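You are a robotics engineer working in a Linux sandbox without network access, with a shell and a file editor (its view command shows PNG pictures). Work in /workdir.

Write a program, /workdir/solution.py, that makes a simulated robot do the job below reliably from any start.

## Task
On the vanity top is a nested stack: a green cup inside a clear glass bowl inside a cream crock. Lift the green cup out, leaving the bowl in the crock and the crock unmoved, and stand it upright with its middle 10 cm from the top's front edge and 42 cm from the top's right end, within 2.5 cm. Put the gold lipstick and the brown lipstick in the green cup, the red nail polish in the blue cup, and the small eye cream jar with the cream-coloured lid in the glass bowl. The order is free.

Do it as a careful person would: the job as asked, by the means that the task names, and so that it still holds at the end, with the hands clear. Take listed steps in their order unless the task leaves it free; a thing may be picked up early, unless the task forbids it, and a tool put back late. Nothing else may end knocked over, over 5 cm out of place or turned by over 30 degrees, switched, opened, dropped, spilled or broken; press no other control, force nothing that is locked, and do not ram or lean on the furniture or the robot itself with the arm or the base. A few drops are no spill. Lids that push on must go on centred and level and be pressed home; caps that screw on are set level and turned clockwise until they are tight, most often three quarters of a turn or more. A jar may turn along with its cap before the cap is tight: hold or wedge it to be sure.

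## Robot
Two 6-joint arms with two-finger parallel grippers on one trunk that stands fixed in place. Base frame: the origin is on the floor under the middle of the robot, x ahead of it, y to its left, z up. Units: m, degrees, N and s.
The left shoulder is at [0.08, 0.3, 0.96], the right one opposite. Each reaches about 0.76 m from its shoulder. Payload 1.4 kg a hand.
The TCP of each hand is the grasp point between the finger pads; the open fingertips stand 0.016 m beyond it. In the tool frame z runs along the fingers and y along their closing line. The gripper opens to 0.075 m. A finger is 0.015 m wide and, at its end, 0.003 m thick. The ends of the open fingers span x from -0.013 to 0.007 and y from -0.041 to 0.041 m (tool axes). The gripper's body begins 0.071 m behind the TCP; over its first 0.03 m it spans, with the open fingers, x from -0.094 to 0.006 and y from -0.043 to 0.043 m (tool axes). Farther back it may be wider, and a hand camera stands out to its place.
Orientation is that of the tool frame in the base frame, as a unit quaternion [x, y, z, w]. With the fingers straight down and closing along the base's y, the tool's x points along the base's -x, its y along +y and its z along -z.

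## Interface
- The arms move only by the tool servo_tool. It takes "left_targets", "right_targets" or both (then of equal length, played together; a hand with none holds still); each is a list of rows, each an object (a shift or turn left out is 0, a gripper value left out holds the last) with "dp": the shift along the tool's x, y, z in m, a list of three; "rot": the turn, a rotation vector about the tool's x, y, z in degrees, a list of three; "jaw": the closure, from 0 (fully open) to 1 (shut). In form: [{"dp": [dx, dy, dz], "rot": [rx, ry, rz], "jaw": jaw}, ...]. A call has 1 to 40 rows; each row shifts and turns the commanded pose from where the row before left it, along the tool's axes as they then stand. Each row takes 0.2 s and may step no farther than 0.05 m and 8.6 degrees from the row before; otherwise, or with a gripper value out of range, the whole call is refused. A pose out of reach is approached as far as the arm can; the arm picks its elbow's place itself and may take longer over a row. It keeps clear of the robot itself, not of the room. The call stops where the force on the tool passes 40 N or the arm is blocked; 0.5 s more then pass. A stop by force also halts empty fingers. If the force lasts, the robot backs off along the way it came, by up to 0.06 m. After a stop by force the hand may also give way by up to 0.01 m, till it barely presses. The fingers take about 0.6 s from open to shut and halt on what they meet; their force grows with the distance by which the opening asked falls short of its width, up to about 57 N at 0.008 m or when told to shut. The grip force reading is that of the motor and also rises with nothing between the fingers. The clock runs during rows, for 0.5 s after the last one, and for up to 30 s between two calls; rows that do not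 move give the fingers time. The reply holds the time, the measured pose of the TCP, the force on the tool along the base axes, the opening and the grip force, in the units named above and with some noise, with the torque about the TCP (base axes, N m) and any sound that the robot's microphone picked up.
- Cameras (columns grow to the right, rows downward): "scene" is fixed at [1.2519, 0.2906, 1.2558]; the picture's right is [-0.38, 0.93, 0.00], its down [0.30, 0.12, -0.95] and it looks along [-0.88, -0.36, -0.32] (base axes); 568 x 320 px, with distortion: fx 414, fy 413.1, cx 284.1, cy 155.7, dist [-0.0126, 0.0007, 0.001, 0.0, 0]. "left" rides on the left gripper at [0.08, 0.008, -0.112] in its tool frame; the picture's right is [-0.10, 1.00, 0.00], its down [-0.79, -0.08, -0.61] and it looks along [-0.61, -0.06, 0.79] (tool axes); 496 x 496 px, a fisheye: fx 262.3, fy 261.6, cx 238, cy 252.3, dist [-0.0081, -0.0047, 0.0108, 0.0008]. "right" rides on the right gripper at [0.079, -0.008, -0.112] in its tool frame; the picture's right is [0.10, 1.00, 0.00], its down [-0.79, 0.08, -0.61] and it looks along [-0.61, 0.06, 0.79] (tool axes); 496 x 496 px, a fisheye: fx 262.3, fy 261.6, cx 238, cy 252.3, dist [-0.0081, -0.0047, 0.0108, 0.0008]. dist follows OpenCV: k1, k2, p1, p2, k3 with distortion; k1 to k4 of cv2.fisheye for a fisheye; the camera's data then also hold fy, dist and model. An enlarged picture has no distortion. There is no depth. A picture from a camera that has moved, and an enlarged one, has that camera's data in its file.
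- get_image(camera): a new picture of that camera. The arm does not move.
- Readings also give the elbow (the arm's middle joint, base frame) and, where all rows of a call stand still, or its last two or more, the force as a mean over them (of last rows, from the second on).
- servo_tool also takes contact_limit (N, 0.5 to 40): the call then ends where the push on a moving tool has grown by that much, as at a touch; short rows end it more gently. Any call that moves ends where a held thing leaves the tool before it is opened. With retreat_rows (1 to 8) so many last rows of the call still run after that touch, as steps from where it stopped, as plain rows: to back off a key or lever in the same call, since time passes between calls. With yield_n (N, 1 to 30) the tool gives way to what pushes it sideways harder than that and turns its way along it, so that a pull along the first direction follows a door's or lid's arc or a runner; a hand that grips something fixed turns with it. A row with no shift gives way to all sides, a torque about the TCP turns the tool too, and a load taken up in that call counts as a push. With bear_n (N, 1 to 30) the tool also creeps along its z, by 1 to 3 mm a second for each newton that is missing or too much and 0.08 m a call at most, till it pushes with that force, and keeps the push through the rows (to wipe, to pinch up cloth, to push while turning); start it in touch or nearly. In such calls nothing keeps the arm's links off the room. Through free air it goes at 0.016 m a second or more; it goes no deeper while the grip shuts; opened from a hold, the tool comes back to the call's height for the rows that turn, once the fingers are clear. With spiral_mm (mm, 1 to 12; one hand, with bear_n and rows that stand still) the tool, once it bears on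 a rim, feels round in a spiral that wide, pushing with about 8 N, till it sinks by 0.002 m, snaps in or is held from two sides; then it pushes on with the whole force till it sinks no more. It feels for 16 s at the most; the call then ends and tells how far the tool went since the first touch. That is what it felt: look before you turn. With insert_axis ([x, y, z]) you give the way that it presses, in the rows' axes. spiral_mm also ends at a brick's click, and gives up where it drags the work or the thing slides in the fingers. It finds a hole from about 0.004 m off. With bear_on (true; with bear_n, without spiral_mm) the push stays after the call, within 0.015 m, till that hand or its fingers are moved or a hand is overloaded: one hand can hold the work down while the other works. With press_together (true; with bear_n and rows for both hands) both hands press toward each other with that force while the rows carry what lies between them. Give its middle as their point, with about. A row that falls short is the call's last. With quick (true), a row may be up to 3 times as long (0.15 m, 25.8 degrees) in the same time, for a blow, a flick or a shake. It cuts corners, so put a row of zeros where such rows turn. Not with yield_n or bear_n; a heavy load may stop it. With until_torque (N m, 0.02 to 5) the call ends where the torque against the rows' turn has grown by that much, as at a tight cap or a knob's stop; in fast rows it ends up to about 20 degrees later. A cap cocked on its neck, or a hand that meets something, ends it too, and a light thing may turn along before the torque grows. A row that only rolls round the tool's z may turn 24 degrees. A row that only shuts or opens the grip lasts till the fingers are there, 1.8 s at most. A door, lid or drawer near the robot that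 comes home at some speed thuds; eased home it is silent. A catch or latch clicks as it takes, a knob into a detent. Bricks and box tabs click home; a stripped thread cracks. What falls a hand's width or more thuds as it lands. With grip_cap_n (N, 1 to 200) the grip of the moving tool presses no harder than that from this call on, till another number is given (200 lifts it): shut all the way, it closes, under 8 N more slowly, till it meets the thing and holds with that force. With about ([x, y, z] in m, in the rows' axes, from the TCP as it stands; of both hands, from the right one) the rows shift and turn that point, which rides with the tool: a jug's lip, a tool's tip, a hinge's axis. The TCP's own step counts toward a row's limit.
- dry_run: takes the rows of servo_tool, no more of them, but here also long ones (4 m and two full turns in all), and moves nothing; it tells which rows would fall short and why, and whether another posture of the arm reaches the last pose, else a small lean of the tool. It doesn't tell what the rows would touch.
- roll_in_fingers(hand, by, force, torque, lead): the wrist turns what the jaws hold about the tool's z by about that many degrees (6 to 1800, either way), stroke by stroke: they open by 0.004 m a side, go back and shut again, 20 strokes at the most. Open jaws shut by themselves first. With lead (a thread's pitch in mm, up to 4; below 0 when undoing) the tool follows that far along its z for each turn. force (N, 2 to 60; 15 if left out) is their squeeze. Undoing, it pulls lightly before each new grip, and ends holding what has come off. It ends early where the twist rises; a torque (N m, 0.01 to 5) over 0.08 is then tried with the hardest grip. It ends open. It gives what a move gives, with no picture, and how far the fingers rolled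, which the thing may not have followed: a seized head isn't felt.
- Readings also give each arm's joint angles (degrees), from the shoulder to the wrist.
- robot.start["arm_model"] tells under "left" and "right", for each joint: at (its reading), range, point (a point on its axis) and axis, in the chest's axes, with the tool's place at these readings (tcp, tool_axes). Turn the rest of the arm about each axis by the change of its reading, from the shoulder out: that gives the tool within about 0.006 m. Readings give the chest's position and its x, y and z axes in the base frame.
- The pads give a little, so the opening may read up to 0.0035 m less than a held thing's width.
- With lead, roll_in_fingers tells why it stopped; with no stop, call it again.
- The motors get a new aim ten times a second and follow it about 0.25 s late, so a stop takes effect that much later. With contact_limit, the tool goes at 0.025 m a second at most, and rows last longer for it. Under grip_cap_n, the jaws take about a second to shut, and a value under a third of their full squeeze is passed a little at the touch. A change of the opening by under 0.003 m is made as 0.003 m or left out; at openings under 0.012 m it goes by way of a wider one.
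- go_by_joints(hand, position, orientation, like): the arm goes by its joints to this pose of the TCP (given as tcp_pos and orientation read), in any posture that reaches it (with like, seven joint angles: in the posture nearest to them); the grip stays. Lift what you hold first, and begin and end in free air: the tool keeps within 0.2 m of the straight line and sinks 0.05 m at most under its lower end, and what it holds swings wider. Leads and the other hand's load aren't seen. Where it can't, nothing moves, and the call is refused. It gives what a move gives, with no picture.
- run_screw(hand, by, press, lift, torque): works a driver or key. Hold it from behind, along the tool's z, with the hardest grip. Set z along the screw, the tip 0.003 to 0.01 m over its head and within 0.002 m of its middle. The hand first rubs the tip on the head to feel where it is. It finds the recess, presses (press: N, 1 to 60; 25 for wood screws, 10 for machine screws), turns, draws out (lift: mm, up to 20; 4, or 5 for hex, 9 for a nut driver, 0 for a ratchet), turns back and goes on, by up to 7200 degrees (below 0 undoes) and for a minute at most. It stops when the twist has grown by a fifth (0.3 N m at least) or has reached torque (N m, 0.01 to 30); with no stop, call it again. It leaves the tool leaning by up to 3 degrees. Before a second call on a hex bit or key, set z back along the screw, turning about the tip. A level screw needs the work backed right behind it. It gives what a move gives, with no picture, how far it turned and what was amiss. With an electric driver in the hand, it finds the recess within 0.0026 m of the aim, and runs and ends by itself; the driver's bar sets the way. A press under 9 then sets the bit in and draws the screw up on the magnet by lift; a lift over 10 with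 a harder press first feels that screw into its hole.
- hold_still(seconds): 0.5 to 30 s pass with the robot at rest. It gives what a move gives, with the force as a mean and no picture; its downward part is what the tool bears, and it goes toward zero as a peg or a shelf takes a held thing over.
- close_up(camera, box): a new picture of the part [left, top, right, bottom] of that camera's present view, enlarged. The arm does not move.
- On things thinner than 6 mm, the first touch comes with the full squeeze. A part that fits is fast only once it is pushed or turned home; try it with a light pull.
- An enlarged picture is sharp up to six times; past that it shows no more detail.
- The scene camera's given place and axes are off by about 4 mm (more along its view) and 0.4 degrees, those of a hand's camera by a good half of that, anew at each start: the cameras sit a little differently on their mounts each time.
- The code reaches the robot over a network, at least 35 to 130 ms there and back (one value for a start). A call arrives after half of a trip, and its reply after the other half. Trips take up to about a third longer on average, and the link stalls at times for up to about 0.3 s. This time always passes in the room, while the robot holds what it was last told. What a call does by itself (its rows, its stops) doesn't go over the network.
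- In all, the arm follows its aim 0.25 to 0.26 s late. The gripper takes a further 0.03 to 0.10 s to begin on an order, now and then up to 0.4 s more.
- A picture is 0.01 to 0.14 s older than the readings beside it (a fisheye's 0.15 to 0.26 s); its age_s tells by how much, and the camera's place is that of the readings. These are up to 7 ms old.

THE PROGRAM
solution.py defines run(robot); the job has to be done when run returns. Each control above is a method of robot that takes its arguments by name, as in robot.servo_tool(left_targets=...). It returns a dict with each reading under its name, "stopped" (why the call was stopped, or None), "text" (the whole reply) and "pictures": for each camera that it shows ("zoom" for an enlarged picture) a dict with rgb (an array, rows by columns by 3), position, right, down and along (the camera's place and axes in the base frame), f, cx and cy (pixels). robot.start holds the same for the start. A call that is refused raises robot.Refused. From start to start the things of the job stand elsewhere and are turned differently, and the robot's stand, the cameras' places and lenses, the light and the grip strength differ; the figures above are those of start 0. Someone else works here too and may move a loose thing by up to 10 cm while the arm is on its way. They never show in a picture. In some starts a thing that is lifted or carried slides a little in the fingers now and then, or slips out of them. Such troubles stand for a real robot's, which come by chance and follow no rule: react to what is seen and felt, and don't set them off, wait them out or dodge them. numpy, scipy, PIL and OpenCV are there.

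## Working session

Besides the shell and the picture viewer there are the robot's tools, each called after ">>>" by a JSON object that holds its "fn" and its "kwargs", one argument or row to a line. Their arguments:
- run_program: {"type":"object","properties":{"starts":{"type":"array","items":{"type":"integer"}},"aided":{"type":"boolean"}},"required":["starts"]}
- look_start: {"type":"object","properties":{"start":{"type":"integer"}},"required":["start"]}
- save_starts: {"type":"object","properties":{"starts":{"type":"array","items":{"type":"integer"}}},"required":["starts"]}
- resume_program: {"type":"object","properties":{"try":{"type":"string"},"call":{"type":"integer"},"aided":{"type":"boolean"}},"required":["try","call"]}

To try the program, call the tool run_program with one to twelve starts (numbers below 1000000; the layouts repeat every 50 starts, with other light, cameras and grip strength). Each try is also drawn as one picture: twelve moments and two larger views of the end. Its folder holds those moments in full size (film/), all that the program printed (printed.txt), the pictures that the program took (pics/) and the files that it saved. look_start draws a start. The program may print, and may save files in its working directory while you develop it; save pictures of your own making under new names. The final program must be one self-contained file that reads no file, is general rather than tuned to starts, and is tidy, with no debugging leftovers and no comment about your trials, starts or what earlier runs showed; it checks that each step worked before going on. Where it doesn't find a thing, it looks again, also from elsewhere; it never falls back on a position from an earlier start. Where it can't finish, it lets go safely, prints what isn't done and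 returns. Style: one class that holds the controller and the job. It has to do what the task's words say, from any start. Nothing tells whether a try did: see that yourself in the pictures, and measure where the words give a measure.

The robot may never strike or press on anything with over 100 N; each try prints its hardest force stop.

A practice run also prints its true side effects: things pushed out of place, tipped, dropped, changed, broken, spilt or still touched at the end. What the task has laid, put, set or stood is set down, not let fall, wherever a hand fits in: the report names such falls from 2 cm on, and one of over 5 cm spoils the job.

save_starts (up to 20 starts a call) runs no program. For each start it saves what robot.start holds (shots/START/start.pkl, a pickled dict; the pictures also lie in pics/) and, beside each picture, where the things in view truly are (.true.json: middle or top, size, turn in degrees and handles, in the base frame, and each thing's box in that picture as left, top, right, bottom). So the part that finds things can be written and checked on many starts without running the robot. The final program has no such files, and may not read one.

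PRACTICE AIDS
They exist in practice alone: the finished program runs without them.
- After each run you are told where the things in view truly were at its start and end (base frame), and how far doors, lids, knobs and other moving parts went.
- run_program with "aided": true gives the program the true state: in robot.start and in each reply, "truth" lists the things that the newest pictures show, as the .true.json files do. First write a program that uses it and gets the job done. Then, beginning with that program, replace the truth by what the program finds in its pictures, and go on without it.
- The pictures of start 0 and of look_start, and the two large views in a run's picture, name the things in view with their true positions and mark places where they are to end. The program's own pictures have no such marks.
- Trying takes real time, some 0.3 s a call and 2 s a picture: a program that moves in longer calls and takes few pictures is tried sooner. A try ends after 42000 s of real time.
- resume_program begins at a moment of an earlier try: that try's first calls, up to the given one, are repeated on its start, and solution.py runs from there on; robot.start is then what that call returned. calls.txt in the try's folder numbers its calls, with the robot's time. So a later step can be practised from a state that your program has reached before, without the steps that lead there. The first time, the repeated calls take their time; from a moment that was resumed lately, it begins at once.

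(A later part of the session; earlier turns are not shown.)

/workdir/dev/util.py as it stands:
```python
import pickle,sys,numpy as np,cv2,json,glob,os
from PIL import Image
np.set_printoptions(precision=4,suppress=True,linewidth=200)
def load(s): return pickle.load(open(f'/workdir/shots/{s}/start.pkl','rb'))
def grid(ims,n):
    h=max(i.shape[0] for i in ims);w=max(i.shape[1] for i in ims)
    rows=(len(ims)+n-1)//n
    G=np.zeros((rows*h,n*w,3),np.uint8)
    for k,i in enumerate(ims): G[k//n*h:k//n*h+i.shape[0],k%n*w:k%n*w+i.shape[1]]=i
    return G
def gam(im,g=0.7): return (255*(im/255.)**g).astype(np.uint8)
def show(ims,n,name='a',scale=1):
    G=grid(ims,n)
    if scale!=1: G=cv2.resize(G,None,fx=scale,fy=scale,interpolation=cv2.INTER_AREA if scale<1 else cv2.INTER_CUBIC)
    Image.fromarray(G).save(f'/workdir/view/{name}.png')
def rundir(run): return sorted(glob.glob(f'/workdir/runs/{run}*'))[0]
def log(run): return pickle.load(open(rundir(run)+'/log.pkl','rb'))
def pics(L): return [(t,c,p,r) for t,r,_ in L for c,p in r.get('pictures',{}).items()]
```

>>> {"fn": "run_program", "kwargs": {
  "starts": [17,19,20,21],
  "aided": true
}}

```text
start 17: the program ran to its end; ended at 366 s after 137 calls; force stops 0; side effects: none; picture: runs/021_start17/film.png
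truly, at the start (base frame, m): tumbler middle [0.601, -0.134, 0.92], turned -135.0 degrees; right vanity top top [0.608, -0.099, 0.86], turned -135.0 degrees; eye cream jar middle [0.488, -0.049, 0.878], turned -135.0 degrees; glass blending bowl middle [0.601, -0.134, 0.892], turned -135.0 degrees; lipstick middle [0.53, 0.021, 0.893], turned -135.0 degrees; nail polish bottle middle [0.354, -0.156, 0.878], turned -135.0 degrees; rinse cup middle [0.438, -0.249, 0.908], turned 75.0 degrees; lipstick middle [0.41, -0.099, 0.893], turned -135.0 degrees; salt crock middle [0.601, -0.134, 0.898], turned -135.0 degrees; nail polish cap middle [0.354, -0.156, 0.913], turned -135.0 degrees; lipstick cap middle [0.41, -0.099, 0.91], turned -135.0 degrees; right vanity drawer middle [0.532, -0.14, 0.705], slid to 0.0 (shut 0.0, open 0.328); eye cream jar lid middle [0.488, -0.049, 0.893], turned -135.0 degrees; room spray middle [0.748, -0.355, 0.981], turned -175.0 degrees; detangler spray middle [0.785, -0.293, 0.974], turned -110.0 degrees; lipstick cap middle [0.53, 0.021, 0.91], turned -135.0 degrees
truly, at the end (base frame, m): tumbler middle [0.628, 0.085, 0.908], turned -97.0 degrees; right vanity top top [0.608, -0.099, 0.86], turned -135.0 degrees; eye cream jar middle [0.606, -0.134, 0.897], turned -147.0 degrees; glass blending bowl middle [0.601, -0.135, 0.891], turned -135.0 degrees; lipstick middle [0.632, 0.09, 0.922], turned -118.0 degrees; rinse cup middle [0.438, -0.249, 0.908], turned 75.0 degrees; lipstick middle [0.639, -0.064, 0.87], turned -95.0 degrees; nail polish cap middle [0.441, -0.252, 0.917], turned -156.0 degrees; eye cream jar lid middle [0.61, -0.133, 0.911], turned -147.0 degrees; salt crock middle [0.601, -0.134, 0.898], turned -135.0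 degrees; room spray button middle [0.748, -0.355, 1.114], slid to -0.0 (shut 0.0, open 0.003); room spray middle [0.748, -0.355, 0.981], turned -175.0 degrees; lipstick cap middle [0.64, 0.089, 0.938], turned -118.0 degrees
truly, parts that move: right vanity drawer slides from 0 (shut) to 328 (open) mm: 0 at the start, 0 to 0 on the way, 0 at the end; room spray button slides from 0 (shut) to 3 (open) mm: -0 at the start, -0 to -0 on the way, -0 at the end; detangler spray button slides from 0 (shut) to 6 (open) mm: -0 at the start, -0 to -0 on the way, -0 at the end; curl mist spray button slides from 0 (shut) to 6 (open) mm: -0 at the start, -0 to -0 on the way, -0 at the end; right tip-out tray turns from 0 (shut) to 40 (open) degrees: -0 at the start, -0 to -0 on the way, -0 at the end
Mishap: the left arm stopped: the held thing left the tool.
Mishap: no way to carry the brown lipstick.
Mishap: no way to carry the brown lipstick.
Mishap: no way to carry the brown lipstick.
Mishap: no way to carry the brown lipstick.
Mishap: no way to carry the brown lipstick.
Mishap: no way to carry the brown lipstick.
Mishap: no way to carry the brown lipstick.
Not done: the brown lipstick is not in the green cup.

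start 19: the program ran to its end; ended at 478 s after 192 calls; force stops 0; side effects: none; picture: runs/021_start19/film.png
truly, at the start (base frame, m): tumbler middle [0.601, -0.134, 0.92], turned -135.0 degrees; right vanity top top [0.608, -0.099, 0.86], turned -135.0 degrees; eye cream jar middle [0.488, -0.049, 0.878], turned -135.0 degrees; glass blending bowl middle [0.601, -0.134, 0.892], turned -135.0 degrees; lipstick middle [0.53, 0.021, 0.893], turned -135.0 degrees; nail polish bottle middle [0.354, -0.156, 0.878], turned -135.0 degrees; rinse cup middle [0.453, -0.199, 0.908], turned 173.0 degrees; lipstick middle [0.41, -0.099, 0.893], turned -135.0 degrees; nail polish cap middle [0.354, -0.156, 0.913], turned -135.0 degrees; lipstick cap middle [0.41, -0.099, 0.91], turned -135.0 degrees; salt crock middle [0.601, -0.134, 0.898], turned -135.0 degrees; eye cream jar lid middle [0.488, -0.049, 0.893], turned -135.0 degrees; right vanity drawer middle [0.532, -0.14, 0.705], slid to 0.0 (shut 0.0, open 0.328); lipstick cap middle [0.53, 0.021, 0.91], turned -135.0 degrees; right tip-out tray middle [0.698, 0.242, 0.717], turned to -0.0 degrees (shut 0.0, open 40.0); room spray middle [0.748, -0.355, 0.981], turned -175.0 degrees
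truly, at the end (base frame, m): tumbler middle [0.628, 0.08, 0.908], turned -138.0 degrees; right vanity top top [0.608, -0.099, 0.86], turned -135.0 degrees; eye cream jar middle [0.604, -0.138, 0.896], turned -62.0 degrees; glass blending bowl middle [0.601, -0.134, 0.892], turned -135.0 degrees; lipstick middle [0.638, 0.082, 0.918], turned -131.0 degrees; rinse cup middle [0.453, -0.199, 0.908], turned 173.0 degrees; nail polish cap middle [0.454, -0.192, 0.917], turned -142.0 degrees; eye cream jar lid middle [0.613, -0.142, 0.907], turned -62.0 degrees; salt crock middle [0.601, -0.134, 0.898], turned -135.0 degrees; room spray button middle [0.748, -0.355, 1.114], slid to -0.0 (shut 0.0, open 0.003); room spray middle [0.748, -0.355, 0.981], turned -175.0 degrees; lipstick cap middle [0.609, 0.091, 0.945], turned -111.0 degrees
truly, parts that move: right vanity drawer slides from 0 (shut) to 328 (open) mm: 0 at the start, 0 to 0 on the way, 0 at the end; right tip-out tray turns from 0 (shut) to 40 (open) degrees: -0 at the start, -0 to -0 on the way, -0 at the end; room spray button slides from 0 (shut) to 3 (open) mm: -0 at the start, -0 to -0 on the way, -0 at the end; detangler spray button slides from 0 (shut) to 6 (open) mm: -0 at the start, -0 to -0 on the way, -0 at the end; curl mist spray button slides from 0 (shut) to 6 (open) mm: -0 at the start, -0 to -0 on the way, -0 at the end
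Mishap: the gold lipstick is not where it was.
Mishap: the right arm stopped: the held thing left the tool.

start 20: the program ran to its end; ended at 504 s after 221 calls; force stops 0; side effects: none; picture: runs/021_start20/film.png
truly, at the start (base frame, m): tumbler middle [0.601, -0.134, 0.92], turned -135.0 degrees; right vanity top top [0.608, -0.099, 0.86], turned -135.0 degrees; eye cream jar middle [0.488, -0.049, 0.878], turned -135.0 degrees; glass blending bowl middle [0.601, -0.134, 0.892], turned -135.0 degrees; lipstick middle [0.53, 0.021, 0.893], turned -135.0 degrees; nail polish bottle middle [0.354, -0.156, 0.878], turned -135.0 degrees; rinse cup middle [0.453, -0.239, 0.908], turned 9.0 degrees; lipstick middle [0.41, -0.099, 0.893], turned -135.0 degrees; nail polish cap middle [0.354, -0.156, 0.913], turned -135.0 degrees; lipstick cap middle [0.41, -0.099, 0.91], turned -135.0 degrees; lipstick cap middle [0.53, 0.021, 0.91], turned -135.0 degrees; eye cream jar lid middle [0.488, -0.049, 0.893], turned -135.0 degrees; right vanity drawer middle [0.532, -0.14, 0.705], slid to 0.0 (shut 0.0, open 0.328); salt crock middle [0.601, -0.134, 0.898], turned -135.0 degrees; right tip-out tray middle [0.698, 0.242, 0.717], turned to -0.0 degrees (shut 0.0, open 40.0)
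truly, at the end (base frame, m): tumbler middle [0.633, 0.075, 0.908], turned -124.0 degrees; right vanity top top [0.608, -0.099, 0.86], turned -135.0 degrees; eye cream jar middle [0.599, -0.135, 0.895], turned -164.0 degrees; glass blending bowl middle [0.601, -0.134, 0.891], turned -135.0 degrees; lipstick middle [0.634, 0.095, 0.932], turned -47.0 degrees; rinse cup middle [0.453, -0.239, 0.908], turned 9.0 degrees; nail polish cap middle [0.451, -0.24, 0.917], turned -152.0 degrees; eye cream jar lid middle [0.599, -0.135, 0.91], turned -164.0 degrees; salt crock middle [0.601, -0.134, 0.898], turned -135.0 degrees; room spray button middle [0.748, -0.355, 1.114], slid to -0.0 (shut 0.0, open 0.003); room spray middle [0.748, -0.355, 0.981], turned -175.0 degrees; lipstick cap middle [0.633, 0.096, 0.949], turned -47.0 degrees
truly, parts that move: right vanity drawer slides from 0 (shut) to 328 (open) mm: 0 at the start, 0 to 0 on the way, 0 at the end; right tip-out tray turns from 0 (shut) to 40 (open) degrees: -0 at the start, -0 to -0 on the way, -0 at the end; room spray button slides from 0 (shut) to 3 (open) mm: -0 at the start, -0 to -0 on the way, -0 at the end; detangler spray button slides from 0 (shut) to 6 (open) mm: -0 at the start, -0 to -0 on the way, -0 at the end; curl mist spray button slides from 0 (shut) to 6 (open) mm: -0 at the start, -0 to -0 on the way, -0 at the end
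Mishap: the left arm stopped: the held thing left the tool.
Mishap: no way to carry the gold lipstick.
Mishap: the crock is not where it was.
Mishap: something is in the way of the right hand.
Mishap: something is in the way of the right hand.

start 21: the program ran to its end; ended at 559 s after 210 calls; force stops 0; side effects: none; picture: runs/021_start21/film.png
truly, at the start (base frame, m): tumbler middle [0.636, -0.099, 0.92], turned -135.0 degrees; right vanity top top [0.643, -0.064, 0.86], turned -135.0 degrees; eye cream jar middle [0.523, -0.014, 0.878], turned -135.0 degrees; lipstick middle [0.566, 0.057, 0.893], turned -135.0 degrees; nail polish bottle middle [0.389, -0.12, 0.878], turned -135.0 degrees; rinse cup middle [0.477, -0.209, 0.908], turned 40.0 degrees; lipstick middle [0.445, -0.064, 0.893], turned -135.0 degrees; nail polish cap middle [0.389, -0.12, 0.913], turned -135.0 degrees; lipstick cap middle [0.445, -0.064, 0.91], turned -135.0 degrees; lipstick cap middle [0.566, 0.057, 0.91], turned -135.0 degrees; eye cream jar lid middle [0.523, -0.014, 0.893], turned -135.0 degrees; right vanity drawer middle [0.568, -0.105, 0.705], slid to 0.0 (shut 0.0, open 0.328); right tip-out tray middle [0.734, 0.277, 0.717], turned to -0.0 degrees (shut 0.0, open 40.0); salt crock middle [0.636, -0.099, 0.898], turned -135.0 degrees
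truly, at the end (base frame, m): tumbler middle [0.667, 0.113, 0.908], turned -107.0 degrees; eye cream jar middle [0.641, -0.102, 0.898], turned -162.0 degrees; glass blending bowl middle [0.636, -0.099, 0.891], turned -135.0 degrees; rinse cup middle [0.477, -0.209, 0.908], turned 40.0 degrees; lipstick middle [0.538, -0.068, 0.87], turned -106.0 degrees; nail polish cap middle [0.474, -0.21, 0.917], turned -153.0 degrees; lipstick cap middle [0.554, -0.073, 0.87], turned -106.0 degrees; lipstick cap middle [0.647, 0.113, 0.941], turned -129.0 degrees; eye cream jar lid middle [0.646, -0.106, 0.912], turned -162.0 degrees; room spray button middle [0.783, -0.32, 1.114], slid to -0.0 (shut 0.0, open 0.003); salt crock middle [0.636, -0.099, 0.898], turned -135.0 degrees
truly, parts that move: right vanity drawer slides from 0 (shut) to 328 (open) mm: 0 at the start, 0 to 0 on the way, 0 at the end; right tip-out tray turns from 0 (shut) to 40 (open) degrees: -0 at the start, -0 to -0 on the way, -0 at the end; detangler spray button slides from 0 (shut) to 6 (open) mm: -0 at the start, -0 to -0 on the way, -0 at the end; room spray button slides from 0 (shut) to 3 (open) mm: -0 at the start, -0 to -0 on the way, -0 at the end; curl mist spray button slides from 0 (shut) to 6 (open) mm: -0 at the start, -0 to -0 on the way, -0 at the end
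Mishap: the green cup is not where it was.
Mishap: the brown lipstick is not where it was.
Mishap: the left arm stopped: the held thing left the tool.
Mishap: the blue cup is not where it was.
Mishap: the blue cup is not where it was.
Mishap: the blue cup is not where it was.
Mishap: the blue cup is not where it was.
Mishap: the blue cup is not where it was.
Mishap: the blue cup is not where it was.
Not done: the brown lipstick is not in the green cup.
```

```bash
cd /workdir/dev && python sm.py 021 | cut -c1-200 | uniq; grep -v "^  drive\|^ settle" ../runs/021_start21/log.txt | sed -n '/EVENT dropped/,$p' | head -32 | cut -c1-220
```

```text
== 021_start17 137 calls
 cup-goal 52:-1,6/3 53:-3,3/2 54:-1,7/3 56:0,8 57:-1,7
  {'salt crocck': [0, 0], 'rinse cupup': [0, 0]} tilts {'eye r': (17, 0.873), 'lips0': (90, 0.859), 'naile': (0, 0.864), 'lips1': (2, 0.881)}
  believed cup-goal [[1.0, 6.0], [2.0, 3.0], [2.0, 3.0], [1.0, 3.0], [0.0, 3.0], [1.0, 4.0], [1.0, 4.0], [1.0, 4.0], [2.0, 4.0], [2.0, 5.0], [1.0, 6.0]] goal err [-3.  5.]
    EVENTS ['drop brown lipstick']
       !! 96 None ['time: 245.9', 'heard: thud']
    EVENT dropped at call 97
    MISHAP put call 97 the left arm stopped: the held thing left the tool
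    PLAN none brown lipstick
    MISHAP carry call 102 no way to carry the brown lipstick
    PLAN none brown lipstick
    MISHAP carry call 128 no way to carry the brown lipstick
    PLAN none brown lipstick
    MISHAP carry call 130 no way to carry the brown lipstick
    PLAN none brown lipstick
    MISHAP carry call 131 no way to carry the brown lipstick
    PLAN none brown lipstick
    MISHAP carry call 132 no way to carry the brown lipstick
    PLAN none brown lipstick
    MISHAP carry call 133 no way to carry the brown lipstick
    PLAN none brown lipstick
    MISHAP carry call 134 no way to carry the brown lipstick
    DONE {'nail polish': True, 'green cup': True, 'gold lipstick': True, 'brown lipstick': False, 'jar': True}
  plans 
== 021_start19 192 calls
 cup-goal 53:-2,1/3 54:-5,-2/2 55:-3,1/3 56:-2,2/3 57:0,2 58:-2,2 107:-1,2
  {'salt crocck': [0, 0], 'rinse cupup': [0, 0]} tilts {'eye r': (41, 0.866), 'lips0': (4, 0.894), 'naile': (0, 0.864), 'lips1': (0, 0.885)}
  believed cup-goal [[5.0, 6.0], [2.0, 1.0], [2.0, 0.0], [1.0, 0.0], [0.0, 2.0], [1.0, 2.0], [1.0, 2.0]] goal err [-0.  1.]
    EVENTS ['drop jar', 'move gold lipstick']
    look 14 call 49 right  FAIL gold :0.1/0.49  jump [0.0, 0.0, 0.0]
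    EVENT believed gold lipstick shifted by [-46.5, 21.2, 0.0]
    DOUBT ['gold lipstick']
    MISHAP pick call 64 the gold lipstick is not where it was
       !! 126 None ['time: 321.0', 'heard: thud']
    EVENT dropped at call 127
    MISHAP put call 127 the right arm stopped: the held thing left the tool
    PLAN none jar
  plans 
== 021_start20 221 calls
 cup-goal 55:1,3/4 56:-2,3/3 57:1,3/4 58:2,3/4 59:3,3 60:2,2 209:4,-1 210:4,-3 211:4,-4 215:4,-3
  {'salt crocck': [0, 0], 'rinse cupup': [0, 0]} tilts {'eye r': (2, 0.876), 'lips0': (29, 0.878), 'naile': (0, 0.864), 'lips1': (90, 0.882)}
  believed cup-goal [[7.0, 1.0], [5.0, -1.0], [5.0, -2.0], [3.0, -1.0], [4.0, 0.0], [4.0, -0.0], [7.0, -5.0]] goal err [ 1. -4.]
    EVENTS ['drop gold lipstick', 'vessel jar']
    DOUBT ['brown lipstick']
    look 14 call 51 right  FAIL gold :0.2/0.11  jump [0.0, 0.0, 0.0]
       !! 76 None ['time: 182.9', 'heard: thud, thud']
    EVENT dropped at call 77
    MISHAP put call 77 the left arm stopped: the held thing left the tool
    PLAN none gold lipstick
    MISHAP carry call 82 no way to carry the gold lipstick
    EVENT believed crock shifted by [-66.2, -7.7, 0.0]
    DOUBT ['crock']
    MISHAP put call 120 the crock is not where it was
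    PLAN none gold lipstick
    MISHAP put call 181 something is in the way of the right hand
    MISHAP put call 192 something is in the way of the right hand
  plans 
== 021_start21 210 calls
 cup-goal 61:-3,2/3 62:1,1/4 64:3,0
  {'salt crocck': [0, 0], 'rinse cupup': [0, 0]} tilts {'eye r': (26, 0.87), 'lips0': (10, 0.89), 'naile': (0, 0.864), 'lips1': (90, 0.856)}
  believed cup-goal [[-26.0, -213.0], [3.0, -2.0], [4.0, -3.0], [3.0, -3.0], [3.0, -2.0], [2.0, -4.0], [2.0, -3.0], [2.0, -3.0], [2.0, -3.0], [2.0, -3.0], [2.0, -3.0], [5.0, -2.0]] goal err [-4. -3.]
    EVENTS ['move brown lipstick', 'drop brown lipstick', 'move green cup']
    DOUBT ['crock', 'green cup']
    EVENT believed green cup shifted by [37.3, 55.5, 0.0]
    look 11 call 39 left  FAIL crock:0.8/0.23 green:0.5/0.03 gold :0.3/0.05 jar:0.1/0.47 ('green cup', [671.6, -51.0]) jump [0.0, 0.0, 0.0]
    look 12 call 39 left ROUGH FAIL crock:0.8/0.24 green:0.5/0.04 gold :0.2/0.57 jar:0.1/0.56 ('green cup', [671.6, -51.0]) jump [0.0, 0.0, 0.0]
    MISHAP pick call 39 the green cup is not where it was
    DOUBT ['crock']
    EVENT believed brown lipstick shifted by [15.9, -45.1, 0.0]
    DOUBT ['brown lipstick']
    MISHAP pick call 93 the brown lipstick is not where it was
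       !! 112 None ['time: 286.8', 'heard: thud']
    EVENT dropped at call 113
    MISHAP put call 113 the left arm stopped: the held thing left the tool
    DOUBT ['blue cup']
    MISHAP pick call 150 the blue cup is not where it was
    DOUBT ['blue cup']
    MISHAP pick call 161 the blue cup is not where it was
    DOUBT ['blue cup']
    MISHAP pick call 172 the blue cup is not where it was
    DOUBT ['blue cup']
    MISHAP pick call 183 the blue cup is not where it was
    DOUBT ['blue cup']
    MISHAP pick call 192 the blue cup is not where it was
    DOUBT ['blue cup']
    MISHAP pick call 203 the blue cup is not where it was
    DONE {'nail polish': True, 'green cup': True, 'gold lipstick': True, 'brown lipstick': False, 'jar': True}
  plans 
EVENT dropped at call 113
MISHAP put call 113 the left arm stopped: the held thing left the tool
  jaws 117 0.075 -> 0.0748 0.1
look 31 call 118 left  ok crock:0.8/0.81 blue :0.6/1.00 jar:0.6/0.94  jump [0.9, 0.7, -2.0]
   truth [('lipstick', [0.651, 0.114, 0.926], 11), ('lipstick', [0.538, -0.068, 0.87], 90)]
account 1 [('brown lipstick', [504.1, -65.2, 869.1], 92, None, [0.84, 0.99])] missing [] 0.2 s
MAP {'crock': [633.2, -104.0], 'green': [663.0, 108.3], 'blue ': [472.5, -214.5], 'nail ': [470.9, -213.8], 'gold ': [655.1, 110.7], 'brown': [504.1, -65.2], 'jar': [519.5, -19.3]} goal [660.3, 110.2]
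PLAN jar right 1.8 [42.    0.03 -0.    0.    0.  ] 3.9 [-15.      0.     12.      0.004   0.   ] 2.9 s
  jaws 120 0.064 -> 0.0651 0.0
look 32 call 122 right  ok crock:0.7/0.85 green:1.0/0.98 brown:0.9/0.92 jar:0.8/0.89 ('jar', [517.8, -20.7]) jump [-0.0, 0.8, -3.2]
look 33 call 124 right  ok crock:0.7/0.88 green:0.8/0.93 brown:0.9/0.95 jar:0.8/0.95 ('jar', [517.5, -21.0]) jump [-0.2, 0.2, -1.1]
  jaws 126 0.0 -> 0.0373 24.6
look 34 call 129 right  ok crock:0.8/0.88 green:0.3/0.98 brown:0.9/1.00  jump [-0.3, -0.2, -1.4]
   hold 0.9994644515408245 pad [1.5, 31.2] pitch 42.0 y 0.0 centre [514.3, -23.4, 902.5] w 0.0373
   truth [('eye cream', [0.52, -0.016, 0.902], 1), ('lipstick', [0.65, 0.114, 0.926], 11)]
 way 3.6 [-15.      0.     12.      0.004   0.   ]
look 35 call 131 right  ok crock:0.8/0.75 green:1.0/0.92 brown:0.3/0.95 ('crock', [635.5, -105.7]) jump [-0.6, 5.0, 1.7]
   hold 0.940034091818476 pad [1.8, 31.1] pitch 42.5 y -0.3 centre [623.9, -102.1, 971.7] w 0.0373
   truth [('eye cream', [0.629, -0.095, 0.968], 11)]
 way 3.6 [-15.      0.     12.      0.004   0.   ]
look 36 call 135 right  ok crock:0.8/0.88 green:1.0/0.92 brown:0.4/1.00 ('crock', [631.1, -106.2]) jump [-0.4, 0.8, -2.6]
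   hold 0.9661354608115773 pad [1.6, 31.1] pitch 42.2 y -0.0 centre [632.8, -106.3, 937.1] w 0.0373
   truth [('eye cream', [0.638, -0.099, 0.937], 6)]
  jaws 141 0.0453 -> 0.0451 0.1
  jaws 144 0.075 -> 0.0751 0.0
look 37 call 145 right  ok crock:1.0/0.87 green:0.3/0.95 brown:0.8/0.98  jump [0.7, 0.5, -2.7]
   truth [('eye cream', [0.638, -0.1, 0.901], 9), ('lipstick', [0.65, 0.114, 0.925], 10)]
  within jar [0.2, -0.8, 20.0] [6.9, -5.2, 69.5]
MAP {'crock': [631.6, -105.5], 'green': [662.2, 106.5], 'blue ': [470.8, -214.9], 'nail ': [469.6, -215.2], 'gold ': [653.7, 108.8], 'brown': [501.9, -65.6], 'jar': [631.2, -107.1]} goal [660.4, 110.3]
PLAN brown lipstick right 32.0 [80.     0.061 -8.    25.     0.   ] 13.9 [-15.      0.     12.      0.022   9.   ] 3.2 s
  jaws 146 0.048 -> 0.047 0.0
look 38 call 148 right  ok crock:0.6/0.81 green:0.4/0.93 blue :0.2/0.57 brown:0.9/0.99 ('brown lipstick', [571.8, -84.7]) jump [1.4, -0.6, 0.0]
```

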